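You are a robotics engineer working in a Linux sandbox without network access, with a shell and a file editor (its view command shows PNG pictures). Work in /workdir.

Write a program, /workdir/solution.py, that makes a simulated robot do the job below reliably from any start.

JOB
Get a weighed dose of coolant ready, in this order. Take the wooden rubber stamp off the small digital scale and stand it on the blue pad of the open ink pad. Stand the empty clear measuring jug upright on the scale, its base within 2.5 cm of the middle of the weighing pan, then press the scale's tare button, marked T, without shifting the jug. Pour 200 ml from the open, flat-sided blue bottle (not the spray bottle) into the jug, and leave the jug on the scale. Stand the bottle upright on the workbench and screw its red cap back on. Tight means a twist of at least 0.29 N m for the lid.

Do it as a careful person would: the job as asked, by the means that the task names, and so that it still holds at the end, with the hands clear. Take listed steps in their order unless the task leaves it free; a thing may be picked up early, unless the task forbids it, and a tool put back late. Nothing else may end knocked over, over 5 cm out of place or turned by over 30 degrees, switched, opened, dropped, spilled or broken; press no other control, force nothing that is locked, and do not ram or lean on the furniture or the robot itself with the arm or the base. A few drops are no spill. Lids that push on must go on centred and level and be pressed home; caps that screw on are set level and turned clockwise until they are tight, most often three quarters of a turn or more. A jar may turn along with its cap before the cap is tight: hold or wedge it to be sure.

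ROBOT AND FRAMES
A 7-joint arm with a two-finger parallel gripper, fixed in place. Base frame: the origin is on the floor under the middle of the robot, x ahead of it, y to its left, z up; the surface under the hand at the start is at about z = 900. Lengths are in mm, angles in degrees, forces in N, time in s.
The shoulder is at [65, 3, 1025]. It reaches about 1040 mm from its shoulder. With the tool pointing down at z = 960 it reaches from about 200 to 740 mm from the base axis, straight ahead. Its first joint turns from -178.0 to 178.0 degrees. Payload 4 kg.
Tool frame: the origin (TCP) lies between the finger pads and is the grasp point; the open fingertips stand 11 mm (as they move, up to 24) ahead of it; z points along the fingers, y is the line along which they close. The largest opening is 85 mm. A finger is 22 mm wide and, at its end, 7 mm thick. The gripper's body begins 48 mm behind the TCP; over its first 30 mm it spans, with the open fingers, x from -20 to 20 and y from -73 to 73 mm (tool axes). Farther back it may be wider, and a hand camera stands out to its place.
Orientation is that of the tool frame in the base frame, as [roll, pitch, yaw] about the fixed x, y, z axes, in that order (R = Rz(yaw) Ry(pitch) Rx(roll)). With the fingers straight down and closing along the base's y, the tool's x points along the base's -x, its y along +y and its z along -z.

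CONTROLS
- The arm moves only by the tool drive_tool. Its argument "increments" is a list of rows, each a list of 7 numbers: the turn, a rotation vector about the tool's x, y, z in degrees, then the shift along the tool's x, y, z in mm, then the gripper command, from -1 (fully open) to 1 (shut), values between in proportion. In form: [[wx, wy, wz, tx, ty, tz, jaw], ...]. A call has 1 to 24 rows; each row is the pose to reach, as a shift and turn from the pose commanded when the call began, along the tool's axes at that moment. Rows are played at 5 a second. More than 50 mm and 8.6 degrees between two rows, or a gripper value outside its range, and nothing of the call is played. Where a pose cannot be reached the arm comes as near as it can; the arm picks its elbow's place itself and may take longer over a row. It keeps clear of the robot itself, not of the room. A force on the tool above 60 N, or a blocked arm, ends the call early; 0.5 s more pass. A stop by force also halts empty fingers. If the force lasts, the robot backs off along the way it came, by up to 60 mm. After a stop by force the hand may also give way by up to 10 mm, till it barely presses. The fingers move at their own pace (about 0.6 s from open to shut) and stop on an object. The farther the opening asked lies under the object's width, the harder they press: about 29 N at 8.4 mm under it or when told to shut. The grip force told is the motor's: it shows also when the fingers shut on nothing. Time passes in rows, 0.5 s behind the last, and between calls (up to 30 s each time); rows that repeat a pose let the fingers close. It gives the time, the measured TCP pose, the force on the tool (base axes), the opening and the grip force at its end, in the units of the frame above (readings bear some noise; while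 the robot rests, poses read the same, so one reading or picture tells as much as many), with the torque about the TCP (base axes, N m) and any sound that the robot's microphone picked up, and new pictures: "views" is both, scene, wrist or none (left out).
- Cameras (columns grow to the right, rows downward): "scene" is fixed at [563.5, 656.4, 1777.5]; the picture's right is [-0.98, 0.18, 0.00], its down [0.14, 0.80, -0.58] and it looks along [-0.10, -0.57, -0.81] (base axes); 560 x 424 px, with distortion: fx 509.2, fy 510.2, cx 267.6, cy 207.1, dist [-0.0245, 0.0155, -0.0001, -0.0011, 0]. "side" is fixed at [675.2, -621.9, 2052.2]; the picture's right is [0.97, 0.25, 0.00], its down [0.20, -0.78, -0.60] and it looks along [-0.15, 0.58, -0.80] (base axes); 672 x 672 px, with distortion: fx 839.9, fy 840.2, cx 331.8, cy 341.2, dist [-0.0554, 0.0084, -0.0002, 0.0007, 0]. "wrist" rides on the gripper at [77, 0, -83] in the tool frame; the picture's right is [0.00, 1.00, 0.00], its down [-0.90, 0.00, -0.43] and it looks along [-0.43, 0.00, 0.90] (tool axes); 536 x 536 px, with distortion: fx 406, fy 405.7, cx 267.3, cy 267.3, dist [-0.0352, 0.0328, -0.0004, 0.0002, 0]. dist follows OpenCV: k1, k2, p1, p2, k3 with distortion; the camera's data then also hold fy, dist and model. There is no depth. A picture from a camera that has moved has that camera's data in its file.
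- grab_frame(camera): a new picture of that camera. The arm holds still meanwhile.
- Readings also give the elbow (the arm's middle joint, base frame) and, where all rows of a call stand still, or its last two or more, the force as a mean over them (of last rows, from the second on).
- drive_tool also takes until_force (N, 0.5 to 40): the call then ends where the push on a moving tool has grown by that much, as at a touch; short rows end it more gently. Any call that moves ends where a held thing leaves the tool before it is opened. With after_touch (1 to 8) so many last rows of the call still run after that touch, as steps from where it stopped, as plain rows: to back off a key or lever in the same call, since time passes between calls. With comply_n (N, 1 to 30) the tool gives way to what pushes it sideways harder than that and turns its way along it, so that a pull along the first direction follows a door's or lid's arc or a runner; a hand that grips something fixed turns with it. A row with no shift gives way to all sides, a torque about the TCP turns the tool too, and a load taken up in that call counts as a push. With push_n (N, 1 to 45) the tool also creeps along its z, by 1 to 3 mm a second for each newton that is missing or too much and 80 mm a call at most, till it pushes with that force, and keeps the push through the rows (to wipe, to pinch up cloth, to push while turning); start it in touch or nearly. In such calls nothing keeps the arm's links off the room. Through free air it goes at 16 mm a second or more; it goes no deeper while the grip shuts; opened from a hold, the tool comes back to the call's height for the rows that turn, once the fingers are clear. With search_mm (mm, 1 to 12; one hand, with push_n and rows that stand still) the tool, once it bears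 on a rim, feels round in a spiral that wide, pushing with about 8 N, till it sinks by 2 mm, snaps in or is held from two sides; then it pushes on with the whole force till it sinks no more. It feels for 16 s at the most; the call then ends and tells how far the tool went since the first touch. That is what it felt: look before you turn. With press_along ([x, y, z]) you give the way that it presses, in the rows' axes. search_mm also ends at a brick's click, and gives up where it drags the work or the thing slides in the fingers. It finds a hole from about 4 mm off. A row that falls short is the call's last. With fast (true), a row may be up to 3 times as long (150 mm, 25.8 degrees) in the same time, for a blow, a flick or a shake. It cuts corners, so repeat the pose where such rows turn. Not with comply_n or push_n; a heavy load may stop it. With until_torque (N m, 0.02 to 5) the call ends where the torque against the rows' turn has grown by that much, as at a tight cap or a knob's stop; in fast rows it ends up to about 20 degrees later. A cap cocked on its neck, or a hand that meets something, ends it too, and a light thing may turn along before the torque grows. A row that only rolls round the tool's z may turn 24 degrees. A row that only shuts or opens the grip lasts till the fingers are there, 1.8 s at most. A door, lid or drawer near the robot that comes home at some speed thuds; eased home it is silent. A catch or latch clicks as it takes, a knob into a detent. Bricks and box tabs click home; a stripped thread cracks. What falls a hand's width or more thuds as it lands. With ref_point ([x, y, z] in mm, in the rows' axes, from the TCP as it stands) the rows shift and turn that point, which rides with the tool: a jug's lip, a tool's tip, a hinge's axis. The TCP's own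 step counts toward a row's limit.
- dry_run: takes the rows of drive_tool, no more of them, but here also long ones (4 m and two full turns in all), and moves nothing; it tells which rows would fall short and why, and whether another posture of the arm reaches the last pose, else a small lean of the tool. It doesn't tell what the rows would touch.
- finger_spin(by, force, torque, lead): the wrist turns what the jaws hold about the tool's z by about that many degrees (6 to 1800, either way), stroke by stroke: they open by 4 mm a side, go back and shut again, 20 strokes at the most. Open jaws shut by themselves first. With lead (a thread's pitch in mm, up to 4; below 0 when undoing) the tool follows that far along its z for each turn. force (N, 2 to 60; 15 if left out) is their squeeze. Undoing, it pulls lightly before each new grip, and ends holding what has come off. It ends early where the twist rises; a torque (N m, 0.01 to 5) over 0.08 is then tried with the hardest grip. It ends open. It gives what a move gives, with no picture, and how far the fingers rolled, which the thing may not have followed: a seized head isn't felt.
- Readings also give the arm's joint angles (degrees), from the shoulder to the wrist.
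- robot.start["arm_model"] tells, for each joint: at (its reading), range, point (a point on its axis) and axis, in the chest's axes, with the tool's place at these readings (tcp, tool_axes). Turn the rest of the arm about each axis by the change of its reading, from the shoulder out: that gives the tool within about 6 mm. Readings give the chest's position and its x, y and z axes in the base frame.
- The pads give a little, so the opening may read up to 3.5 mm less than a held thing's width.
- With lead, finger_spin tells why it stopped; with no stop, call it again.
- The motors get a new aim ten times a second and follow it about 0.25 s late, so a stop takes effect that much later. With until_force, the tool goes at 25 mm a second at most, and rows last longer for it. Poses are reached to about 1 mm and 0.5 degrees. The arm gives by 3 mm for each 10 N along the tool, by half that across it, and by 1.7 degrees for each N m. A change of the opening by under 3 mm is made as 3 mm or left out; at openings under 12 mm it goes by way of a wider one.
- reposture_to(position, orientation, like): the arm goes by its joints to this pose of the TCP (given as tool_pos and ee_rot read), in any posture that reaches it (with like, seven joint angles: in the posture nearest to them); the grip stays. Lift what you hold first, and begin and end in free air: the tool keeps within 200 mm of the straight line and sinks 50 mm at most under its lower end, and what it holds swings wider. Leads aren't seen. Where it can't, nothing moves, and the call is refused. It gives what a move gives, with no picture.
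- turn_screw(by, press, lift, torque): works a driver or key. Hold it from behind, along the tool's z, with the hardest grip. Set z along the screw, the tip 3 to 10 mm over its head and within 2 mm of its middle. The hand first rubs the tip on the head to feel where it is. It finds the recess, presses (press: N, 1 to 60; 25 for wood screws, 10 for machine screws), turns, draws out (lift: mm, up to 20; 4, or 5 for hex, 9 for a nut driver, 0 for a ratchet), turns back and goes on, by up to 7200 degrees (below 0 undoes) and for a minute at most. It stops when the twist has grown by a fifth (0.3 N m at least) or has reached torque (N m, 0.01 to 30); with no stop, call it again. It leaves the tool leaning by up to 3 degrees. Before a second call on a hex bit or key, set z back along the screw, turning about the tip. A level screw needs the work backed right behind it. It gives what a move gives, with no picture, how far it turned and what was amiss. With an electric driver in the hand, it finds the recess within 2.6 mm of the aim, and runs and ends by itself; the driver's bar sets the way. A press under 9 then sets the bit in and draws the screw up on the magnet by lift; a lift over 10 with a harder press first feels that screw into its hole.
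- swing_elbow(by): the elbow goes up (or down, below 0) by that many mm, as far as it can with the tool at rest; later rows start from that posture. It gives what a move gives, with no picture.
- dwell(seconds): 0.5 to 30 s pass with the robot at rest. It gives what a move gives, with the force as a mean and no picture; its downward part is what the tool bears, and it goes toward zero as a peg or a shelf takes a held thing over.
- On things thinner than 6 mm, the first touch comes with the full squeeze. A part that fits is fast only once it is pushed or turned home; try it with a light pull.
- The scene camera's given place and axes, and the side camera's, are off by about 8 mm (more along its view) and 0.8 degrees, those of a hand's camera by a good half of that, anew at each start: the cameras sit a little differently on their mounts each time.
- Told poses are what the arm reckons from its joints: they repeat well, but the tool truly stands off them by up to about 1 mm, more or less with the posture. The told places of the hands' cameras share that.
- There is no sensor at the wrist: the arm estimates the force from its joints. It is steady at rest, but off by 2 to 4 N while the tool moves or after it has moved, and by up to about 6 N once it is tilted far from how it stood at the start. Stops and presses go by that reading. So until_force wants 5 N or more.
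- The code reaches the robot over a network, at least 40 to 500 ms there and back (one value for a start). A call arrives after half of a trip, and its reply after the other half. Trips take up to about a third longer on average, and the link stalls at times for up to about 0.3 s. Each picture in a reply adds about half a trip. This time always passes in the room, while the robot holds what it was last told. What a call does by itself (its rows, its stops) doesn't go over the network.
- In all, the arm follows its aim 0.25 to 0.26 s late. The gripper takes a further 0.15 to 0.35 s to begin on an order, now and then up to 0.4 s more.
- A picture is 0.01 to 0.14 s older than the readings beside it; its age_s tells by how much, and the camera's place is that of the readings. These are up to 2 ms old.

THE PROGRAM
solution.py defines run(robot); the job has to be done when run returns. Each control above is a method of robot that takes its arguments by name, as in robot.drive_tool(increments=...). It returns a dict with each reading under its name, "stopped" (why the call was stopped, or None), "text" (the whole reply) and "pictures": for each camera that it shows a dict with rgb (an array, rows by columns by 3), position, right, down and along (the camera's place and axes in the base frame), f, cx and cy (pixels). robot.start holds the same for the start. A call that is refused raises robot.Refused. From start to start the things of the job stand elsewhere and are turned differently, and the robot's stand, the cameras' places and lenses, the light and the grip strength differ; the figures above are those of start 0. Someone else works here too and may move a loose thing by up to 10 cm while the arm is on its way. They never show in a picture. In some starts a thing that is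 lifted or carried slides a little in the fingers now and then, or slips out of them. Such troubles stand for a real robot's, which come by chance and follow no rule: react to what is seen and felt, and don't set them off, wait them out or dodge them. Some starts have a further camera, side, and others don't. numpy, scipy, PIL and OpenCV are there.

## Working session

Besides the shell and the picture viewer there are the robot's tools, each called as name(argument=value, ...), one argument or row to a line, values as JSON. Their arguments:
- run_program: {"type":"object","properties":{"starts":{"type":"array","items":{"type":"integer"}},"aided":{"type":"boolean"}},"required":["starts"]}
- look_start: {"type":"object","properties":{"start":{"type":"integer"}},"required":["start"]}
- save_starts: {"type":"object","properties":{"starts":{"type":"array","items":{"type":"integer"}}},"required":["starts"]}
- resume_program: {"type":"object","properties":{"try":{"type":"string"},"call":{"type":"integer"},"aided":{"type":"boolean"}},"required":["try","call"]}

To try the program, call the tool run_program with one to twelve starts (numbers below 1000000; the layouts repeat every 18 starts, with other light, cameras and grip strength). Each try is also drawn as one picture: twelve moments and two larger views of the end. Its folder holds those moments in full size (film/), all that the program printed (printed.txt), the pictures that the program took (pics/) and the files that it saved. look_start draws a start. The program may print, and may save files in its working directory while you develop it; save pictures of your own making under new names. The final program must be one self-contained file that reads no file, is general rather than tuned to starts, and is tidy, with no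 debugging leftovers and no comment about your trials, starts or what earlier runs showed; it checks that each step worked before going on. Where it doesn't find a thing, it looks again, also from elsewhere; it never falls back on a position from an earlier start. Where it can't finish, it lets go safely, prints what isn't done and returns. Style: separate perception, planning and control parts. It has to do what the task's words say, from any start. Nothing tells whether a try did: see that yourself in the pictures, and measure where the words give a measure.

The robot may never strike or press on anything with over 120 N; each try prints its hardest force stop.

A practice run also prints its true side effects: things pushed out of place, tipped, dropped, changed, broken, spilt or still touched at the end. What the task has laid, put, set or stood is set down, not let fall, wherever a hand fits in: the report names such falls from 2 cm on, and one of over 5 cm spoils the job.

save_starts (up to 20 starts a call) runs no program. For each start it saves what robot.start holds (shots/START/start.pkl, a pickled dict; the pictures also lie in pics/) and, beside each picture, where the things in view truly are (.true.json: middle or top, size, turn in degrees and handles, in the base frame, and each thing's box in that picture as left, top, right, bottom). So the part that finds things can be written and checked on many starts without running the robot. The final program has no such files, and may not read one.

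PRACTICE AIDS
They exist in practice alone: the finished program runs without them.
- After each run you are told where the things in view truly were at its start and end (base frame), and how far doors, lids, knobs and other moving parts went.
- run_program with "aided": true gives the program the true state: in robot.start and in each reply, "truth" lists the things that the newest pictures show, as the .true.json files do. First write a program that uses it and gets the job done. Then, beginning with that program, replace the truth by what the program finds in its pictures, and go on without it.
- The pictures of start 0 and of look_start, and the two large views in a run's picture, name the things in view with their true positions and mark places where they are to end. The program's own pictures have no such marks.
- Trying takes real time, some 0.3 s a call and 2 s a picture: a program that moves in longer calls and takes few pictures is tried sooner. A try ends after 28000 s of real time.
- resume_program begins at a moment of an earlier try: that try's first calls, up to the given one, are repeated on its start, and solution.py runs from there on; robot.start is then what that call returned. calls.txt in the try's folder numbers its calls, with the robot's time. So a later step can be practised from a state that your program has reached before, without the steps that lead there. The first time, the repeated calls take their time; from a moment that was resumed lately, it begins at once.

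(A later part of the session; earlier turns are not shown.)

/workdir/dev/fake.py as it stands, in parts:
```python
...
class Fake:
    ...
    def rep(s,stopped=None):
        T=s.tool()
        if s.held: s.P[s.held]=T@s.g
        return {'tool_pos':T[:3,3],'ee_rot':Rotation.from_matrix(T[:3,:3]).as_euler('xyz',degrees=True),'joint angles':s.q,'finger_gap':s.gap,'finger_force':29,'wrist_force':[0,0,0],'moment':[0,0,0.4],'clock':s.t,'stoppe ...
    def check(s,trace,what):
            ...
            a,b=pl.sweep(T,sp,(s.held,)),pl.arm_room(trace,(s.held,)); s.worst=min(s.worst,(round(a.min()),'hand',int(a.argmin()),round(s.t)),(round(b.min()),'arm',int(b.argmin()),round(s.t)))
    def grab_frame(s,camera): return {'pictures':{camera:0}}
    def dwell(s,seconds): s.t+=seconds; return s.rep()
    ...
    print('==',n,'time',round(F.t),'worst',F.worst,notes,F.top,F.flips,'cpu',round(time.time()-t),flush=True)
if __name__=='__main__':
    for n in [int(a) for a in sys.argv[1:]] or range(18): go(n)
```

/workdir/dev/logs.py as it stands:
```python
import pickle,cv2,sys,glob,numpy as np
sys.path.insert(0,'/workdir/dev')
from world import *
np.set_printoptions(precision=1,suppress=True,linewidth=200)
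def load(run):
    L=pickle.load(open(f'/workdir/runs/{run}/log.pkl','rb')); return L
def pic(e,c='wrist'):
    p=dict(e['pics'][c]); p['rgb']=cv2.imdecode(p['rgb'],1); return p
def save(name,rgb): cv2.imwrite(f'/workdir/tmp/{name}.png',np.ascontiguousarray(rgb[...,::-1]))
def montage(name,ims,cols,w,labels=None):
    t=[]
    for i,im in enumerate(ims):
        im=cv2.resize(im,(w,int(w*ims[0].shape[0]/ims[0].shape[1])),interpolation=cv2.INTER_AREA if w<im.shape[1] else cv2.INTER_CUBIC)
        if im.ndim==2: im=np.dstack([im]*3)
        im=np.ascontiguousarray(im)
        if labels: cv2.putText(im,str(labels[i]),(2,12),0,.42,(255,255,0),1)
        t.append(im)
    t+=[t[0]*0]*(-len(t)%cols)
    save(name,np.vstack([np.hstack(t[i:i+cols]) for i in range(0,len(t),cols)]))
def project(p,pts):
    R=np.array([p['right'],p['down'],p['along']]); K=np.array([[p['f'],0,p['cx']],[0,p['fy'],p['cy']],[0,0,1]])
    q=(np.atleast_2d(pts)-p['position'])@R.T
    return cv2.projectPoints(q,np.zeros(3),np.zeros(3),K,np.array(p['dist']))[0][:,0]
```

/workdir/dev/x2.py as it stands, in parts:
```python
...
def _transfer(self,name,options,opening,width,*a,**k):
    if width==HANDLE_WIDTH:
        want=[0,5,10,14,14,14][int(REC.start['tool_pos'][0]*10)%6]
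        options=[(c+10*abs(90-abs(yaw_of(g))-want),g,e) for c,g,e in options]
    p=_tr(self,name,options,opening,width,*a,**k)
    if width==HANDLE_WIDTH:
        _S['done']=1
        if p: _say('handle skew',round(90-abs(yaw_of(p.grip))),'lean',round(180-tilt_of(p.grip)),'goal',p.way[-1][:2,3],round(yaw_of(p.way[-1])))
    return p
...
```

run_program(
  starts=[20,36,37,39,41,43,45,48],
  aided=true,
)

```text
start 20: the program ran to its end; ended at 561 s after 282 calls; force stops 0; side effects: none; picture: runs/021_start20/film.png
truly, at the start (base frame, mm): rubber stamp middle [208.0, -378.0, 957.0], turned -45.0 degrees; ink top [478.0, -458.0, 914.0], turned -8.0 degrees; measuring jug middle [684.0, -275.0, 972.0], turned -45.0 degrees; bench scale pan top [208.0, -378.0, 918.0], turned -135.0 degrees; bench scale tare button middle [96.0, -343.0, 919.0], slid to -0.0 (shut 0.0, open 2.0); coolant bottle middle [287.0, -205.0, 1011.0], turned 65.0 degrees; workbench top top [372.0, -471.0, 900.0], turned -135.0 degrees; bench scale middle [195.0, -365.0, 909.0], turned -135.0 degrees; lid middle [389.0, -78.0, 911.0], turned -45.0 degrees; ink pad middle [483.0, -422.0, 908.0], turned -8.0 degrees
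truly, at the end (base frame, mm): rubber stamp middle [481.0, -459.0, 953.0], turned -2.0 degrees; ink top [478.0, -458.0, 914.0], turned -8.0 degrees; measuring jug middle [206.0, -397.0, 990.0], turned -47.0 degrees; bench scale pan top [208.0, -378.0, 918.0], turned -135.0 degrees; bench scale tare button middle [95.0, -343.0, 919.0], slid to -0.0 (shut 0.0, open 2.0); coolant bottle middle [294.0, -244.0, 1011.0], turned 50.0 degrees; workbench top top [372.0, -471.0, 900.0], turned -135.0 degrees; lid middle [389.0, -78.0, 911.0], turned -45.0 degrees; folder bending handle middle [528.0, -5.0, 962.0], turned to -0.0 degrees (shut 0.0, open 100.0); folder clamp middle [676.0, -153.0, 1064.0], turned to 80.0 degrees (shut 0.0, open 80.0); bench scale middle [195.0, -365.0, 909.0], turned -135.0 degrees; ink pad middle [483.0, -422.0, 908.0], turned -8.0 degrees
truly, parts that move: bench scale tare button slides from 0 (shut) to 2 (open) mm: -0 at the start, -0 to 1.5 on the way, -0 at the end; press lever turns from 0 (shut) to 80 (open) degrees: -0 at the start, -0 to -0 on the way, -0 at the end; folder bending handle turns from 0 (shut) to 100 (open) degrees: -0 at the start, -0 to -0 on the way, -0 at the end; folder clamp turns from 0 (shut) to 80 (open) degrees: 80 at the start, 80 to 80 on the way, 80 at the end; middle workbench drawer slides from 0 (shut) to 445 (open) mm: 0 at the start, 0 to 0 on the way, 0 at the end; degreaser bottle trigger turns from 0 (shut) to 20 (open) degrees: -0 at the start, -0 to -0 on the way, -0 at the end; middle right parts cabinet drawer slides from 0 (shut) to 125 (open) mm: 0 at the start, 0 to 0 on the way, 0 at the end; bottom right parts cabinet drawer slides from 0 (shut) to 125 (open) mm: 0 at the start, 0 to 0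 on the way, 0 at the end
    50 survey {'scale': 3.1, 'pad': 4.6, 'stamp': 3.0, 'bottle': 3.2, 'cap': 3.9, 'jug': 4.0, 'folder': [-135.0, 492.0], 'spray': [404.0, -156.0]} mount [  3.5  -0.1 -13.6]
    94 handle skew 14 lean 60 goal [ 676.  -381.6] -75
Setback: the jug is not in the fingers as it should be.
    122 locate jug moved 95 error [1.4 0.1 0. ] tilt 0
Setback: name '_D' is not defined.
    240 locate bottle moved 2 error [2.6 2.9 0. ] tilt 0
Setback: name '_D' is not defined.
    301 locate bottle moved 31 error [2.7 2.9 0. ] tilt 0
Setback: the arm was stopped (stopped in row 6: the held thing left the tool; the commanded pose is now the measured one).
While backing off: the arm was stopped (stopped in row 3: the held thing left the tool; the commanded pose is now the measured one).
    363 locate bottle moved 29 error [2.2 2.7 0. ] tilt 0
Setback: name '_D' is not defined.
    420 locate bottle moved 3 error [1.7 2.8 0. ] tilt 0
Setback: name '_D' is not defined.
    507 locate bottle moved 2 error [15.1 17.4  4. ] tilt 13
Setback: name '_D' is not defined.
Not done: pour the dose and stand the bottle on the bench.
Not done: screw the cap on.
Not done: tighten the cap.
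Not done: check the result.
calls 281 pictures 73 clock 561.1 real 1369 cpu 50

start 36: the program ran to its end; ended at 545 s after 243 calls; force stops 0; side effects: oil is still touched; picture: runs/021_start36/film.png
truly, at the start (base frame, mm): rubber stamp middle [464.0, -70.0, 957.0], turned 0.0 degrees; ink top [736.0, 27.0, 914.0], turned 1.0 degrees; measuring jug middle [752.0, 316.0, 972.0], turned 0.0 degrees; bench scale pan top [464.0, -70.0, 918.0], turned -90.0 degrees; bench scale tare button middle [360.0, -125.0, 919.0], slid to -0.0 (shut 0.0, open 2.0); coolant bottle middle [432.0, 174.0, 1011.0], turned 97.0 degrees; workbench top top [646.0, -20.0, 900.0], turned -90.0 degrees; bench scale middle [446.0, -70.0, 909.0], turned -90.0 degrees; lid middle [380.0, 270.0, 911.0], turned 0.0 degrees
truly, at the end (base frame, mm): rubber stamp middle [738.0, 26.0, 953.0], turned 0.0 degrees; ink top [736.0, 27.0, 914.0], turned 1.0 degrees; measuring jug middle [480.0, -81.0, 990.0], turned -3.0 degrees; bench scale pan top [464.0, -70.0, 918.0], turned -90.0 degrees; bench scale tare button middle [360.0, -125.0, 919.0], slid to -0.0 (shut 0.0, open 2.0); coolant bottle middle [449.0, 176.0, 1077.0], turned 125.0 degrees; workbench top top [646.0, -20.0, 900.0], turned -90.0 degrees; lid middle [380.0, 270.0, 911.0], turned 0.0 degrees; folder bending handle middle [427.0, 420.0, 962.0], turned to -0.0 degrees (shut 0.0, open 100.0); folder clamp middle [637.0, 420.0, 1064.0], turned to 80.0 degrees (shut 0.0, open 80.0); bench scale middle [446.0, -70.0, 909.0], turned -90.0 degrees; ink pad middle [736.0, 63.0, 908.0], turned 1.0 degrees
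truly, parts that move: bench scale tare button slides from 0 (shut) to 2 (open) mm: -0 at the start, -0 to 1.5 on the way, -0 at the end; folder bending handle turns from 0 (shut) to 100 (open) degrees: -0 at the start, -0 to -0 on the way, -0 at the end; folder clamp turns from 0 (shut) to 80 (open) degrees: 80 at the start, 80 to 80 on the way, 80 at the end; press lever turns from 0 (shut) to 80 (open) degrees: -0 at the start, -0 to -0 on the way, -0 at the end; degreaser bottle trigger turns from 0 (shut) to 20 (open) degrees: -0 at the start, -0 to -0 on the way, -0 at the end; middle workbench drawer slides from 0 (shut) to 445 (open) mm: 0 at the start, 0 to 0 on the way, 0 at the end; middle right parts cabinet drawer slides from 0 (shut) to 125 (open) mm: 0 at the start, 0 to 0 on the way, 0 at the end; bottom right parts cabinet drawer slides from 0 (shut) to 125 (open) mm: 0 at the start, 0 to 0 on the way, 0 at the end
    63 survey {'scale': 2.2, 'pad': 1.5, 'stamp': 1.6, 'bottle': 2.1, 'cap': 1.3, 'jug': 3.8, 'folder': [-134.0, 491.0], 'spray': [403.0, -156.0]} mount [-6.4  3.5 -2.6]
    108 handle skew 10 lean 75 goal [574.6 114.4] -30
Setback: the arm was stopped (stopped in row 6: the held thing left the tool; the commanded pose is now the measured one).
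    144 locate jug moved 114 error [-2.5 -1.5  0. ] tilt 0
Setback: name '_D' is not defined.
    300 locate bottle moved 35 error [-1.2 -0.7  0. ] tilt 0
Setback: name '_D' is not defined.
    364 locate bottle moved 20 error [-1.1 -0.8  0. ] tilt 0
Setback: name '_D' is not defined.
    430 locate bottle moved 2 error [-1.5 -0.3  0. ] tilt 0
Setback: name '_D' is not defined.
    497 locate bottle moved 1 error [-1.6 -1.3  0. ] tilt 0
Setback: the arm was stopped (stopped in row 6: the held thing left the tool; the commanded pose is now the measured one).
While backing off: the arm was stopped (stopped in row 4: the arm was blocked; the commanded pose is now the measured one).
While backing off: the arm was stopped (stopped in row 4: the arm was blocked; the commanded pose is now the measured one).
While backing off: the bottle is not in the fingers as it should be.
While backing off: the bottle is not in the fingers as it should be.
    538 locate bottle moved 0 error [  80.8   -2.1 -190. ] tilt 7
Setback: the bottle is not in the fingers as it should be.
While backing off: the bottle is not in the fingers as it should be.
Not done: pour the dose and stand the bottle on the bench.
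Not done: screw the cap on.
Not done: tighten the cap.
Not done: check the result.
calls 244 pictures 63 clock 544.8 real 1280 cpu 47

start 37: the program ran to its end; ended at 554 s after 272 calls; force stops 0; side effects: oil is still touched; picture: runs/021_start37/film.png
truly, at the start (base frame, mm): rubber stamp middle [414.0, -20.0, 957.0], turned 0.0 degrees; ink top [833.0, -35.0, 914.0], turned 6.0 degrees; measuring jug middle [629.0, 142.0, 972.0], turned 0.0 degrees; bench scale pan top [414.0, -20.0, 918.0], turned -90.0 degrees; bench scale tare button middle [310.0, -75.0, 919.0], slid to -0.0 (shut 0.0, open 2.0); coolant bottle middle [307.0, 223.0, 1011.0], turned 94.0 degrees; workbench top top [596.0, 30.0, 900.0], turned -90.0 degrees; bench scale middle [396.0, -20.0, 909.0], turned -90.0 degrees; thick steel plate middle [376.0, -310.0, 901.0], turned 91.0 degrees; sanding block middle [576.0, -330.0, 915.0], turned 80.0 degrees
truly, at the end (base frame, mm): rubber stamp middle [836.0, -36.0, 953.0], turned 7.0 degrees; ink top [833.0, -35.0, 914.0], turned 6.0 degrees; measuring jug middle [427.0, -33.0, 990.0], turned -2.0 degrees; bench scale pan top [414.0, -20.0, 918.0], turned -90.0 degrees; bench scale tare button middle [310.0, -75.0, 919.0], slid to -0.0 (shut 0.0, open 2.0); coolant bottle middle [301.0, 234.0, 1089.0], turned 136.0 degrees; workbench top top [596.0, 30.0, 900.0], turned -90.0 degrees; lid middle [330.0, 320.0, 911.0], turned 0.0 degrees; folder bending handle middle [377.0, 470.0, 962.0], turned to -0.0 degrees (shut 0.0, open 100.0); bench scale middle [396.0, -20.0, 909.0], turned -90.0 degrees; folder clamp middle [587.0, 470.0, 1064.0], turned to 80.0 degrees (shut 0.0, open 80.0)
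truly, parts that move: bench scale tare button slides from 0 (shut) to 2 (open) mm: -0 at the start, -0 to 1.6 on the way, -0 at the end; folder bending handle turns from 0 (shut) to 100 (open) degrees: -0 at the start, -0 to -0 on the way, -0 at the end; folder clamp turns from 0 (shut) to 80 (open) degrees: 80 at the start, 80 to 80 on the way, 80 at the end; press lever turns from 0 (shut) to 80 (open) degrees: -0 at the start, -0 to -0 on the way, -0 at the end; degreaser bottle trigger turns from 0 (shut) to 20 (open) degrees: -0 at the start, -0 to -0 on the way, -0 at the end; middle workbench drawer slides from 0 (shut) to 445 (open) mm: 0 at the start, 0 to 0 on the way, 0 at the end
    54 survey {'scale': 0.9, 'pad': 1.5, 'bottle': 0.5, 'cap': 1.0, 'jug': 0.7, 'folder': [-135.0, 492.0], 'stamp': 0.5, 'spray': [403.0, -155.0]} mount [ 1.7 -1.1 -7.2]
    103 handle skew 14 lean 45 goal [574.4 141.6] -30
Setback: the jug is not in the fingers as it should be.
    131 locate jug moved 111 error [-0.2  0.9  0. ] tilt 0
Setback: name '_D' is not defined.
    266 locate bottle moved 1 error [-0.3  0.   0. ] tilt 0
Setback: name '_D' is not defined.
    322 locate bottle moved 1 error [0.3 0.7 0. ] tilt 0
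Setback: name '_D' is not defined.
    380 locate bottle moved 2 error [0.2 0.8 0. ] tilt 0
Setback: name '_D' is not defined.
    441 locate bottle moved 1 error [0.7 0.4 0. ] tilt 0
Setback: name '_D' is not defined.
    500 locate bottle moved 11 error [1.  0.2 0. ] tilt 0
Setback: name '_D' is not defined.
While backing off: the arm was stopped (the held thing left the tool; the commanded pose is now the measured one).
While backing off: the arm was stopped (stopped in row 5: the arm was blocked; the commanded pose is now the measured one).
While backing off: the arm was stopped (stopped in row 4: the arm was blocked; the commanded pose is now the measured one).
While backing off: the bottle is not in the fingers as it should be.
While backing off: the bottle is not in the fingers as it should be.
Not done: pour the dose and stand the bottle on the bench.
Not done: screw the cap on.
Not done: tighten the cap.
Not done: check the result.
calls 273 pictures 76 clock 553.8 real 1389 cpu 52

start 39: the program ran to its end; ended at 604 s after 272 calls; force stops 0; side effects: none; picture: runs/021_start39/film.png
truly, at the start (base frame, mm): rubber stamp middle [414.0, 180.0, 957.0], turned 0.0 degrees; ink top [759.0, 164.0, 914.0], turned 5.0 degrees; measuring jug middle [632.0, 359.0, 972.0], turned 0.0 degrees; bench scale pan top [414.0, 180.0, 918.0], turned -90.0 degrees; bench scale tare button middle [310.0, 125.0, 919.0], slid to -0.0 (shut 0.0, open 2.0); coolant bottle middle [415.0, 361.0, 1011.0], turned 37.0 degrees; workbench top top [596.0, 230.0, 900.0], turned -90.0 degrees; bench scale middle [396.0, 180.0, 909.0], turned -90.0 degrees; thick steel plate middle [376.0, -110.0, 901.0], turned 91.0 degrees
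truly, at the end (base frame, mm): rubber stamp middle [763.0, 163.0, 953.0], turned 4.0 degrees; ink top [759.0, 164.0, 914.0], turned 5.0 degrees; measuring jug middle [428.0, 178.0, 990.0], turned -3.0 degrees; bench scale pan top [414.0, 180.0, 918.0], turned -90.0 degrees; bench scale tare button middle [310.0, 125.0, 919.0], slid to -0.0 (shut 0.0, open 2.0); coolant bottle middle [425.0, 361.0, 1011.0], turned -1.0 degrees; workbench top top [596.0, 230.0, 900.0], turned -90.0 degrees; lid middle [330.0, 520.0, 911.0], turned 0.0 degrees; bench scale middle [396.0, 180.0, 909.0], turned -90.0 degrees; folder bending handle middle [377.0, 670.0, 962.0], turned to -0.0 degrees (shut 0.0, open 100.0); folder clamp middle [587.0, 670.0, 1064.0], turned to 80.0 degrees (shut 0.0, open 80.0); middle workbench drawer middle [467.0, 230.0, 777.0], slid to 0.0 (shut 0.0, open 445.0)
truly, parts that move: bench scale tare button slides from 0 (shut) to 2 (open) mm: -0 at the start, -0 to 1.7 on the way, -0 at the end; degreaser bottle trigger turns from 0 (shut) to 20 (open) degrees: -0 at the start, -0 to -0 on the way, -0 at the end; folder bending handle turns from 0 (shut) to 100 (open) degrees: -0 at the start, -0 to -0 on the way, -0 at the end; folder clamp turns from 0 (shut) to 80 (open) degrees: 80 at the start, 80 to 80 on the way, 80 at the end; middle workbench drawer slides from 0 (shut) to 445 (open) mm: 0 at the start, 0 to 0 on the way, 0 at the end; deburring machine switch turns from 0 (shut) to 90 (open) degrees: 0 at the start, 0 to 0 on the way, 0 at the end; fleece wheel turns from 0 (shut) to 360 (open) degrees: 0 at the start, 0 to 0 on the way, 0 at the end
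    57 survey {'scale': 0.6, 'pad': 3.1, 'stamp': 0.7, 'bottle': 0.8, 'cap': 1.6, 'jug': 1.6, 'folder': [-134.0, 493.0]} mount [ 3.5 -2.3 -0.8]
    102 handle skew 5 lean 45 goal [577.9 360.6] 0
Setback: not where it was: the jug.
    136 locate jug moved 19 error [0.2 2.4 0. ] tilt 0
Setback: there is no room to take the bottle.
Setback: name '_D' is not defined.
    293 locate bottle moved 3 error [-0.3  0.4  0. ] tilt 0
Setback: name '_D' is not defined.
    371 locate bottle moved 1 error [0.  0.4 0. ] tilt 0
Setback: the arm took another posture than planned.
    446 locate bottle moved 1 error [-0.6  0.8  0. ] tilt 0
Setback: name '_D' is not defined.
    530 locate bottle moved 2 error [-0.4  0.8  0. ] tilt 0
Setback: name '_D' is not defined.
Not done: pour the dose and stand the bottle on the bench.
Not done: screw the cap on.
Not done: tighten the cap.
Not done: check the result.
calls 270 pictures 64 clock 604.0 real 1734 cpu 50

start 41: the program ran to its end; ended at 614 s after 296 calls; force stops 0; side effects: none; picture: runs/021_start41/film.png
truly, at the start (base frame, mm): rubber stamp middle [364.0, -520.0, 957.0], turned 0.0 degrees; ink top [769.0, -438.0, 914.0], turned -156.0 degrees; measuring jug middle [679.0, -257.0, 972.0], turned 0.0 degrees; bench scale pan top [364.0, -520.0, 918.0], turned -90.0 degrees; bench scale tare button middle [260.0, -575.0, 919.0], slid to -0.0 (shut 0.0, open 2.0); coolant bottle middle [348.0, -336.0, 1011.0], turned 25.0 degrees; workbench top top [546.0, -470.0, 900.0], turned -90.0 degrees; lid middle [280.0, -180.0, 911.0], turned 0.0 degrees; folder bending handle middle [327.0, -30.0, 962.0], turned to -0.0 degrees (shut 0.0, open 100.0); bench scale middle [346.0, -520.0, 909.0],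 turned -90.0 degrees; folder clamp middle [537.0, -30.0, 1064.0], turned to 80.0 degrees (shut 0.0, open 80.0)
truly, at the end (base frame, mm): rubber stamp middle [770.0, -436.0, 953.0], turned 25.0 degrees; ink top [769.0, -438.0, 914.0], turned -156.0 degrees; measuring jug middle [378.0, -518.0, 990.0], turned 3.0 degrees; bench scale pan top [364.0, -520.0, 918.0], turned -90.0 degrees; bench scale tare button middle [260.0, -575.0, 919.0], slid to -0.0 (shut 0.0, open 2.0); coolant bottle middle [361.0, -343.0, 1011.0], turned 1.0 degrees; workbench top top [546.0, -470.0, 900.0], turned -90.0 degrees; lid middle [280.0, -180.0, 911.0], turned 0.0 degrees; bench scale middle [346.0, -520.0, 909.0], turned -90.0 degrees; folder bending handle middle [327.0, -30.0, 962.0], turned to -0.0 degrees (shut 0.0, open 100.0); folder clamp middle [537.0, -30.0, 1064.0], turned to 80.0 degrees (shut 0.0, open 80.0)
truly, parts that move: bench scale tare button slides from 0 (shut) to 2 (open) mm: -0 at the start, -0 to 1.5 on the way, -0 at the end; folder bending handle turns from 0 (shut) to 100 (open) degrees: -0 at the start, -0 to -0 on the way, -0 at the end; folder clamp turns from 0 (shut) to 80 (open) degrees: 80 at the start, 80 to 80 on the way, 80 at the end; press lever turns from 0 (shut) to 80 (open) degrees: -0 at the start, -0 to -0 on the way, -0 at the end; press ram slides from 0 (shut) to 69 (open) mm: 0 at the start, 0 to 0 on the way, 0 at the end; marking die slides from 0 (shut) to 12 (open) mm: -0 at the start, -0 to -0 on the way, -0 at the end; degreaser bottle trigger turns from 0 (shut) to 20 (open) degrees: -0 at the start, -0 to -0 on the way, -0 at the end; top right parts cabinet drawer slides from 0 (shut) to 125 (open) mm: 0 at the start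, 0 to 0 on the way, 0 at the end
    52 survey {'scale': 1.0, 'pad': 0.5, 'stamp': 0.6, 'bottle': 0.8, 'cap': 0.8, 'jug': 2.5, 'folder': [-136.0, 490.0]} mount [-2.   2.5  6.4]
Setback: there is no room to take the jug.
Setback: name '_D' is not defined.
    237 locate bottle moved 3 error [-0.3  0.8  0. ] tilt 0
Setback: name '_D' is not defined.
    302 locate bottle moved 2 error [-1.3  0.3  0. ] tilt 0
Setback: name '_D' is not defined.
    368 locate bottle moved 2 error [-1.3  0.4  0. ] tilt 0
Setback: name '_D' is not defined.
While backing off: the arm took another posture than planned.
    463 locate bottle moved 8 error [-1.   0.9  0. ] tilt 0
Setback: name '_D' is not defined.
    534 locate bottle moved 10 error [-0.1  0.9  0. ] tilt 0
Setback: name '_D' is not defined.
While backing off: the arm took another posture than planned.
While backing off: the arm fell short of its way.
Not done: pour the dose and stand the bottle on the bench.
Not done: screw the cap on.
Not done: tighten the cap.
Not done: check the result.
calls 288 pictures 73 clock 613.9 real 1746 cpu 56

start 43: the program ran to its end; ended at 629 s after 297 calls; force stops 0; side effects: none; picture: runs/021_start43/film.png
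truly, at the start (base frame, mm): rubber stamp middle [314.0, 80.0, 957.0], turned 0.0 degrees; ink top [651.0, 118.0, 914.0], turned 58.0 degrees; measuring jug middle [650.0, 515.0, 972.0], turned 0.0 degrees; bench scale pan top [314.0, 80.0, 918.0], turned -90.0 degrees; bench scale tare button middle [210.0, 25.0, 919.0], slid to -0.0 (shut 0.0, open 2.0); coolant bottle middle [316.0, 380.0, 1011.0], turned 72.0 degrees; workbench top top [496.0, 130.0, 900.0], turned -90.0 degrees; lid middle [230.0, 420.0, 911.0], turned 0.0 degrees; folder bending handle middle [277.0, 570.0, 962.0], turned to -0.0 degrees (shut 0.0, open 100.0); folder clamp middle [487.0, 570.0, 1064.0], turned to 80.0 degrees (shut 0.0, open 80.0); bench scale middle [296.0, 80.0, 909.0], turned -90.0 degrees
truly, at the end (base frame, mm): rubber stamp middle [653.0, 117.0, 953.0], turned 65.0 degrees; ink top [651.0, 118.0, 914.0], turned 58.0 degrees; measuring jug middle [328.0, 82.0, 990.0], turned 1.0 degrees; bench scale pan top [314.0, 80.0, 918.0], turned -90.0 degrees; bench scale tare button middle [210.0, 25.0, 919.0], slid to -0.0 (shut 0.0, open 2.0); coolant bottle middle [344.0, 357.0, 1011.0], turned -16.0 degrees; workbench top top [496.0, 130.0, 900.0], turned -90.0 degrees; lid middle [230.0, 420.0, 911.0], turned 0.0 degrees; folder bending handle middle [277.0, 570.0, 962.0], turned to -0.0 degrees (shut 0.0, open 100.0); folder clamp middle [487.0, 570.0, 1064.0], turned to 80.0 degrees (shut 0.0, open 80.0); bench scale middle [296.0, 80.0, 909.0], turned -90.0 degrees
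truly, parts that move: bench scale tare button slides from 0 (shut) to 2 (open) mm: -0 at the start, -0 to 1.7 on the way, -0 at the end; folder bending handle turns from 0 (shut) to 100 (open) degrees: -0 at the start, -0 to -0 on the way, -0 at the end; folder clamp turns from 0 (shut) to 80 (open) degrees: 80 at the start, 80 to 80 on the way, 80 at the end; degreaser bottle trigger turns from 0 (shut) to 20 (open) degrees: -0 at the start, -0 to -0 on the way, -0 at the end; middle right parts cabinet drawer slides from 0 (shut) to 125 (open) mm: 0 at the start, 0 to 0 on the way, 0 at the end; bottom right parts cabinet drawer slides from 0 (shut) to 125 (open) mm: 0 at the start, 0 to 0 on the way, 0 at the end; top right parts cabinet drawer slides from 0 (shut) to 125 (open) mm: 0 at the start, 0 to 0 on the way, 0 at the end; middle middle parts cabinet drawer slides from 0 (shut) to 125 (open) mm: 0 at the start, 0 to 0 on the way, 0 at the end
    56 survey {'scale': 1.1, 'pad': 2.8, 'stamp': 1.6, 'bottle': 0.6, 'cap': 1.3, 'jug': 2.5, 'folder': [-135.0, 493.0]} mount [-1.  -2.8 -6.9]
    102 handle skew 14 lean 75 goal [594.1 396.6] -30
Setback: not where it was: the jug.
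    153 locate jug moved 62 error [2.  0.5 0. ] tilt 0
Setback: name '_D' is not defined.
    312 locate bottle moved 2 error [-1.   1.3  0. ] tilt 0
Setback: name '_D' is not defined.
    375 locate bottle moved 2 error [0. 1. 0.] tilt 0
Setback: name '_D' is not defined.
    437 locate bottle moved 3 error [-0.6  1.9  0. ] tilt 0
Setback: name '_D' is not defined.
    502 locate bottle moved 2 error [-0.7  1.4  0. ] tilt 0
Setback: name '_D' is not defined.
    571 locate bottle moved 2 error [0.3 0.7 0. ] tilt 0
Setback: name '_D' is not defined.
Not done: pour the dose and stand the bottle on the bench.
Not done: screw the cap on.
Not done: tighten the cap.
Not done: check the result.
calls 297 pictures 77 clock 629.2 real 1499 cpu 53

start 45: the program ran to its end; ended at 539 s after 248 calls; force stops 0; side effects: oil is still touched; picture: runs/021_start45/film.png
truly, at the start (base frame, mm): rubber stamp middle [378.0, 208.0, 957.0], turned 45.0 degrees; ink top [470.0, 430.0, 914.0], turned 20.0 degrees; measuring jug middle [310.0, 727.0, 972.0], turned 45.0 degrees; bench scale pan top [378.0, 208.0, 918.0], turned -45.0 degrees; bench scale tare button middle [343.0, 95.0, 919.0], slid to -0.0 (shut 0.0, open 2.0); coolant bottle middle [240.0, 286.0, 1011.0], turned 56.0 degrees; workbench top top [471.0, 372.0, 900.0], turned -45.0 degrees; bench scale middle [365.0, 195.0, 909.0], turned -45.0 degrees; thick steel plate middle [556.0, -24.0, 901.0], turned 136.0 degrees
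truly, at the end (base frame, mm): rubber stamp middle [471.0, 431.0, 953.0], turned 15.0 degrees; ink top [470.0, 430.0, 914.0], turned 20.0 degrees; measuring jug middle [391.0, 214.0, 990.0], turned 42.0 degrees; bench scale pan top [378.0, 208.0, 918.0], turned -45.0 degrees; bench scale tare button middle [343.0, 95.0, 919.0], slid to -0.0 (shut 0.0, open 2.0); coolant bottle middle [247.0, 365.0, 1182.0], turned 0.0 degrees; workbench top top [471.0, 372.0, 900.0], turned -45.0 degrees; lid middle [78.0, 389.0, 911.0], turned 45.0 degrees; folder clamp middle [153.0, 676.0, 1064.0], turned to 80.0 degrees (shut 0.0, open 80.0); bench scale middle [365.0, 195.0, 909.0], turned -45.0 degrees; folder bending handle middle [5.0, 528.0, 962.0], turned to -0.0 degrees (shut 0.0, open 100.0); ink pad middle [458.0, 464.0, 908.0], turned 20.0 degrees; middle workbench drawer middle [380.0, 281.0, 777.0], slid to 0.0 (shut 0.0, open 445.0)
truly, parts that move: bench scale tare button slides from 0 (shut) to 2 (open) mm: -0 at the start, -0 to 1.7 on the way, -0 at the end; folder bending handle turns from 0 (shut) to 100 (open) degrees: -0 at the start, -0 to -0 on the way, -0 at the end; folder clamp turns from 0 (shut) to 80 (open) degrees: 80 at the start, 80 to 80 on the way, 80 at the end; degreaser bottle trigger turns from 0 (shut) to 20 (open) degrees: -0 at the start, -0 to -0 on the way, -0 at the end; middle workbench drawer slides from 0 (shut) to 445 (open) mm: 0 at the start, 0 to 0 on the way, 0 at the end; middle right parts cabinet drawer slides from 0 (shut) to 125 (open) mm: 0 at the start, 0 to 0 on the way, 0 at the end; bottom right parts cabinet drawer slides from 0 (shut) to 125 (open) mm: 0 at the start, 0 to 0 on the way, 0 at the end; top right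 parts cabinet drawer slides from 0 (shut) to 125 (open) mm: 0 at the start, 0 to 0 on the way, 0 at the end
    66 survey {'scale': 2.6, 'pad': 1.5, 'stamp': 2.0, 'bottle': 1.1, 'cap': 1.8, 'jug': 2.3, 'folder': [-133.0, 492.0], 'spray': [404.0, -156.0]} mount [-4.  -1.3  2.8]
    107 handle skew 14 lean 75 goal [417.9 676.4] 15
Setback: the arm was stopped (stopped in row 5: the held thing left the tool; the commanded pose is now the measured one).
    150 locate jug moved 121 error [-3.4  0.3  0. ] tilt 0
Setback: not where it was: the jug.
    164 locate jug moved 55 error [-3.4  2.   0. ] tilt 0
Setback: there is no room to take the bottle.
Setback: name '_D' is not defined.
    352 locate bottle moved 16 error [-0.4  0.5  0. ] tilt 0
Setback: name '_D' is not defined.
    432 locate bottle moved 4 error [-0.3  1.   0. ] tilt 0
Setback: the arm was stopped (stopped in row 6: the held thing left the tool; the commanded pose is now the measured one).
While backing off: the arm fell short of its way.
While backing off: the arm fell short of its way.
    491 locate bottle moved 0 error [  83.1   84.  -217. ] tilt 56
Setback: the arm fell short of its way.
    525 locate bottle moved 0 error [  83.1   83.  -210. ] tilt 53
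Setback: the arm fell short of its way.
Not done: pour the dose and stand the bottle on the bench.
Not done: screw the cap on.
Not done: tighten the cap.
Not done: check the result.
calls 233 pictures 52 clock 538.8 real 1894 cpu 46

start 48: the program ran to its end; ended at 650 s after 309 calls; force stops 0; side effects: none; picture: runs/021_start48/film.png
truly, at the start (base frame, mm): rubber stamp middle [519.0, 66.0, 957.0], turned 45.0 degrees; ink top [742.0, 284.0, 914.0], turned -36.0 degrees; measuring jug middle [469.0, 575.0, 972.0], turned 45.0 degrees; bench scale pan top [519.0, 66.0, 918.0], turned -45.0 degrees; bench scale tare button middle [484.0, -46.0, 919.0], slid to -0.0 (shut 0.0, open 2.0); coolant bottle middle [363.0, 241.0, 1011.0], turned -116.0 degrees; workbench top top [612.0, 230.0, 900.0], turned -45.0 degrees; bench scale middle [506.0, 54.0, 909.0], turned -45.0 degrees
truly, at the end (base frame, mm): rubber stamp middle [743.0, 286.0, 953.0], turned -35.0 degrees; ink top [742.0, 284.0, 914.0], turned -36.0 degrees; measuring jug middle [528.0, 75.0, 990.0], turned 43.0 degrees; bench scale pan top [519.0, 66.0, 918.0], turned -45.0 degrees; bench scale tare button middle [484.0, -46.0, 919.0], slid to -0.0 (shut 0.0, open 2.0); coolant bottle middle [390.0, 269.0, 1011.0], turned -86.0 degrees; workbench top top [612.0, 230.0, 900.0], turned -45.0 degrees; lid middle [219.0, 247.0, 911.0], turned 45.0 degrees; bench scale middle [506.0, 54.0, 909.0], turned -45.0 degrees; folder clamp middle [295.0, 535.0, 1064.0], turned to 80.0 degrees (shut 0.0, open 80.0); folder bending handle middle [147.0, 387.0, 962.0], turned to -0.0 degrees (shut 0.0, open 100.0)
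truly, parts that move: bench scale tare button slides from 0 (shut) to 2 (open) mm: -0 at the start, -0 to 1.6 on the way, -0 at the end; folder clamp turns from 0 (shut) to 80 (open) degrees: 80 at the start, 80 to 80 on the way, 80 at the end; press lever turns from 0 (shut) to 80 (open) degrees: -0 at the start, -0 to -0 on the way, -0 at the end; folder bending handle turns from 0 (shut) to 100 (open) degrees: -0 at the start, -0 to -0 on the way, -0 at the end; degreaser bottle trigger turns from 0 (shut) to 20 (open) degrees: -0 at the start, -0 to -0 on the way, -0 at the end; top right parts cabinet drawer slides from 0 (shut) to 125 (open) mm: 0 at the start, 0 to 0 on the way, 0 at the end; middle right parts cabinet drawer slides from 0 (shut) to 125 (open) mm: 0 at the start, 0 to 0 on the way, 0 at the end; bottom right parts cabinet drawer slides from 0 (shut) to 125 (open) mm: 0 at the start, 0 to 0 on the way, 0 at the end
    62 survey {'scale': 1.6, 'pad': 1.8, 'stamp': 1.1, 'bottle': 1.1, 'cap': 2.0, 'jug': 3.3, 'folder': [-134.0, 492.0], 'spray': [405.0, -155.0]} mount [-2.3 -2.2  1.7]
Setback: there is no room to take the jug.
Setback: name '_D' is not defined.
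    259 locate bottle moved 0 error [-1.5 -0.4  0. ] tilt 0
Setback: name '_D' is not defined.
    346 locate bottle moved 0 error [-1.4 -0.1  0. ] tilt 0
Setback: name '_D' is not defined.
    431 locate bottle moved 1 error [-1.2 -0.3  0. ] tilt 0
Setback: name '_D' is not defined.
    521 locate bottle moved 1 error [-1.2  0.7  0. ] tilt 0
Setback: name '_D' is not defined.
    593 locate bottle moved 1 error [-0.4 -0.3  0. ] tilt 0
Setback: name '_D' is not defined.
Not done: pour the dose and stand the bottle on the bench.
Not done: screw the cap on.
Not done: tighten the cap.
Not done: check the result.
calls 298 pictures 73 clock 650.1 real 1744 cpu 53
```

```bash
cd /workdir; cat > tmp/t50.py <<'E'
import sys; sys.path.insert(0,'/workdir/dev')
from logs import *
from scipy.spatial.transform import Rotation
def show(run,name,lo,hi,L=None):
    L=L or load(run)
    for i in range(lo,min(hi,len(L))):
        e=L[i]; r=e['rep']; t=e['T'][name]; R=Rotation.from_euler('xyz',r['ee_rot'],degrees=True).as_matrix()
        if e['pics']: print(i,'  pic',*e['pics'],'c',t['centre'],'tilt',t.get('tilt'),'yaw',t.get('yaw'),'in tool',((np.array(t['centre'])-r['tool_pos'])@R).round())
        if e['name']!='grab_frame': print(i,e['where'].replace('/drive','')[-30:],r['clock'],np.round(r['tool_pos']),'lean',round(np.degrees(np.arccos(-R[2,2]))),'F',np.round(r['wrist_force']),'gap',r['finger_gap'],round(r['finger_force']),(r.get('stopped') or '')[10:50])
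if __name__=='__main__':
  for s in sys.argv[1:]:
    L=load('021_start'+s); print('==',s)
    i=[i for i,e in enumerate(L) if 'left the tool' in (e['rep'].get('stopped') or '') and e['rep']['finger_gap']>15][0]
    show(0,'coolant bottle',i-6,i+11,L)
E
python tmp/t50.py 20 36 37 45
```

```text
== 20Traceback (most recent call last):
  File "/workdir/tmp/t50.py", line 13, in <module>
    i=[i for i,e in enumerate(L) if 'left the tool' in (e['rep'].get('stopped') or '') and e['rep']['finger_gap']>15][0]
      ~~~~~~~~~~~~~~~~~~~~~~~~~~~~~~~~~~~~~~~~~~~~~~~~~~~~~~~~~~~~~~~~~~~~~~~~~~~~~~~~~~~~~~~~~~~~~~~~~~~~~~~~~~~~~~~^^^
IndexError: list index out of range
```

```bash
cd /workdir; sed -i "s/and e\['rep'\]\['finger_gap'\]>15\]/and 'pour' in e['where']]/; s/i-6,i+11/i-4,i+8/" tmp/t50.py; python tmp/t50.py 20 36 37 45 | tr -d "[]"
```

```text
== 20
168   pic wrist c 305.0, -212.0, 1011.0 tilt 0 yaw 59.0 in tool -96.   1.  59.
169 pour/take/feel 345.2  323. -185. 1014. lean 82 F -2.  3. -0. gap 85.2 0 
170 pour/take/feel 346.8  315. -198. 1008. lean 82 F -1.  3.  1. gap 85.2 0 
171 pour/take/grip/hold_still 348.8  314. -198. 1009. lean 82 F -3.  3. -0. gap 57.6 41 
172 pour/take/move 351.0  315. -198. 1116. lean 82 F 0. 3. 0. gap 0.0 32  row 6: the held thing left the tool; th
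173 recover/wait 352.2  314. -197. 1115. lean 82 F 1. 4. 1. gap 0.0 32 
174 recover/go_back/rise_to/move 353.3  314. -198. 1163. lean 82 F -0.  2. -1. gap 0.0 32  row 3: the held thing left the tool; th
175 ate/visit/travel/follow/repose 355.9  292. -387. 1231. lean 67 F -2.  2. -1. gap 0.0 32 
176 ate/visit/travel/follow/repose 358.3  310. -336. 1426. lean 62 F -0.  0.  0. gap 0.0 32 
177 ate/visit/travel/follow/repose 360.9  239.  -78. 1297. lean 35 F -0.  1.  1. gap 0.0 31 
178 locate/visit/grip/hold_still 362.9  239.  -78. 1297. lean 35 F -0.  1.  0. gap 84.8 0 
179   pic wrist c 302.0, -227.0, 1011.0 tilt 0 yaw 54.0 in tool -32.  26. 326.
== 36
228   pic wrist c 492.0, 138.0, 1011.0 tilt 0 yaw 133.0 in tool -96.  -0.  57.
229 pour/take/feel 513.9  470.  162. 1014. lean 82 F -5. -0.  1. gap 85.2 0 
230 pour/take/feel 515.5  482.  148. 1008. lean 82 F -4.  1. -0. gap 85.2 0 
231 pour/take/grip/hold_still 517.5  482.  149. 1008. lean 82 F -4.  1. -2. gap 57.1 28 
232 pour/take/move 519.4  481.  148. 1112. lean 82 F -2. -1. -2. gap 36.4 28  row 6: the held thing left the tool; th
233 recover/wait 520.7  481.  148. 1112. lean 82 F -4. -1. -2. gap 36.4 28 
234 recover/go_back/set_down/move 522.8  474.  142. 1104. lean 92 F -5. -2. -1. gap 39.6 28  row 4: the arm was blocked; the command
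235 recover/wait 524.2  474.  142. 1104. lean 92 F -5. -1.  0. gap 39.6 28 
236 recover/go_back/move 525.8  452.  136. 1103. lean 97 F -6. -1. -7. gap 40.0 28  row 4: the arm was blocked; the command
237 recover/wait 527.2  452.  135. 1103. lean 96 F -7.  0. -9. gap 40.0 28 
238 recover/go_back/move 529.0  464.  167. 1117. lean 81 F -5. -2. -8. gap 34.0 28 
239 recover/wait 530.4  464.  167. 1117. lean 81 F -5. -1. -7. gap 34.0 28 
== 37Traceback (most recent call last):
  File "/workdir/tmp/t50.py", line 13, in <module>
    i=[i for i,e in enumerate(L) if 'left the tool' in (e['rep'].get('stopped') or '') and 'pour' in e['where']][0]
      ~~~~~~~~~~~~~~~~~~~~~~~~~~~~~~~~~~~~~~~~~~~~~~~~~~~~~~~~~~~~~~~~~~~~~~~~~~~~~~~~~~~~~~~~~~~~~~~~~~~~~~~~~~^^^
IndexError: list index out of range
```

```bash
cd /workdir; sed -i "s/ and 'pour' in e\['where'\]\]/ and 'jug' not in e['where'] and i>100]/" tmp/t50.py; python tmp/t50.py 37 45 | tr -d "[]"; python - <<'E'
import sys; sys.path.insert(0,'/workdir/dev')
from logs import *
ims=[]
for s in (36,37,45):
    f=sorted(glob.glob(f'/workdir/runs/021_start{s}/film/*'))[-1]; ims.append(cv2.imread(f)[...,::-1])
montage('m',ims,3,500)
E
```

```text
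== 37
260   pic scene c 445.0, 89.0, 1068.0 tilt 15 yaw 89.0 in tool -33.   0.  45.
261   pic wrist c 438.0, 96.0, 1069.0 tilt 15 yaw 91.0 in tool -31.   0.  46.
261 pour 535.3  425.   93. 1123. lean 33 F  1. -1. -8. gap 57.7 24 
262 recover/wait 536.6  425.   93. 1123. lean 33 F  1. -1. -7. gap 57.7 24 
263 recover/go_back/swing_to/glide 540.0  405.  124. 1111. lean 58 F  1. -3. -7. gap 57.7 23 
264 recover/go_back/repose 542.5  370.  162. 1113. lean 75 F 1. 0. 3. gap 33.3 23 hing left the tool; the commanded pose i
265 recover/wait 543.7  370.  163. 1113. lean 75 F  0. -0. -4. gap 33.3 23 
266 recover/go_back/set_down/move 545.7  356.  184. 1096. lean 89 F  5. -0. -0. gap 43.1 23  row 5: the arm was blocked; the command
267 recover/wait 546.8  356.  184. 1096. lean 89 F 4. 0. 0. gap 43.1 24 
268 recover/go_back/move 548.4  341.  185. 1097. lean 93 F  5. -1.  0. gap 43.1 24  row 4: the arm was blocked; the command
269 recover/wait 549.5  342.  184. 1097. lean 93 F  4. -0.  0. gap 43.1 23 
270 recover/go_back/move 551.0  334.  216. 1114. lean 80 F  3. -0. -9. gap 32.5 24 
271 recover/wait 552.2  334.  217. 1114. lean 80 F  3. -0. -9. gap 32.5 24 
== 45
199   pic wrist c 306.0, 365.0, 1011.0 tilt 0 yaw -1.0 in tool -95.   2.  59.
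200 pour/take/feel 451.6  276.  367. 1014. lean 82 F -5.  1. -1. gap 85.3 0 
201 pour/take/feel 453.2  290.  367. 1008. lean 82 F -6.  1. -2. gap 85.3 0 
202 pour/take/grip/hold_still 455.3  290.  366. 1008. lean 82 F -5.  1. -2. gap 57.2 22 
203 pour/take/move 457.5  290.  367. 1118. lean 82 F -4.  0. -2. gap 33.5 20  row 6: the held thing left the tool; th
204 recover/wait 458.9  290.  367. 1118. lean 82 F -5.  1. -2. gap 33.5 22 
205 recover/go_back/set_down/move 461.3  293.  360. 1060. lean 85 F -5. -8. 33. gap 57.2 21 
206 recover/wait 462.6  293.  363. 1054. lean 84 F -2. -4. 19. gap 57.6 22 
207 recover/go_back/move 464.0  276.  368. 1014. lean 83 F  1. -1. 17. gap 57.2 22 
208 recover/go_back/move 465.8  265.  370. 1104. lean 78 F  -6.   1. -12. gap 57.2 22 
209 recover/wait 467.1  265.  370. 1104. lean 78 F  -6.   0. -13. gap 57.2 22 
210 recover/go_back/move 468.7  235.  367. 1191. lean 58 F  -3.   0. -11. gap 57.2 22 
```

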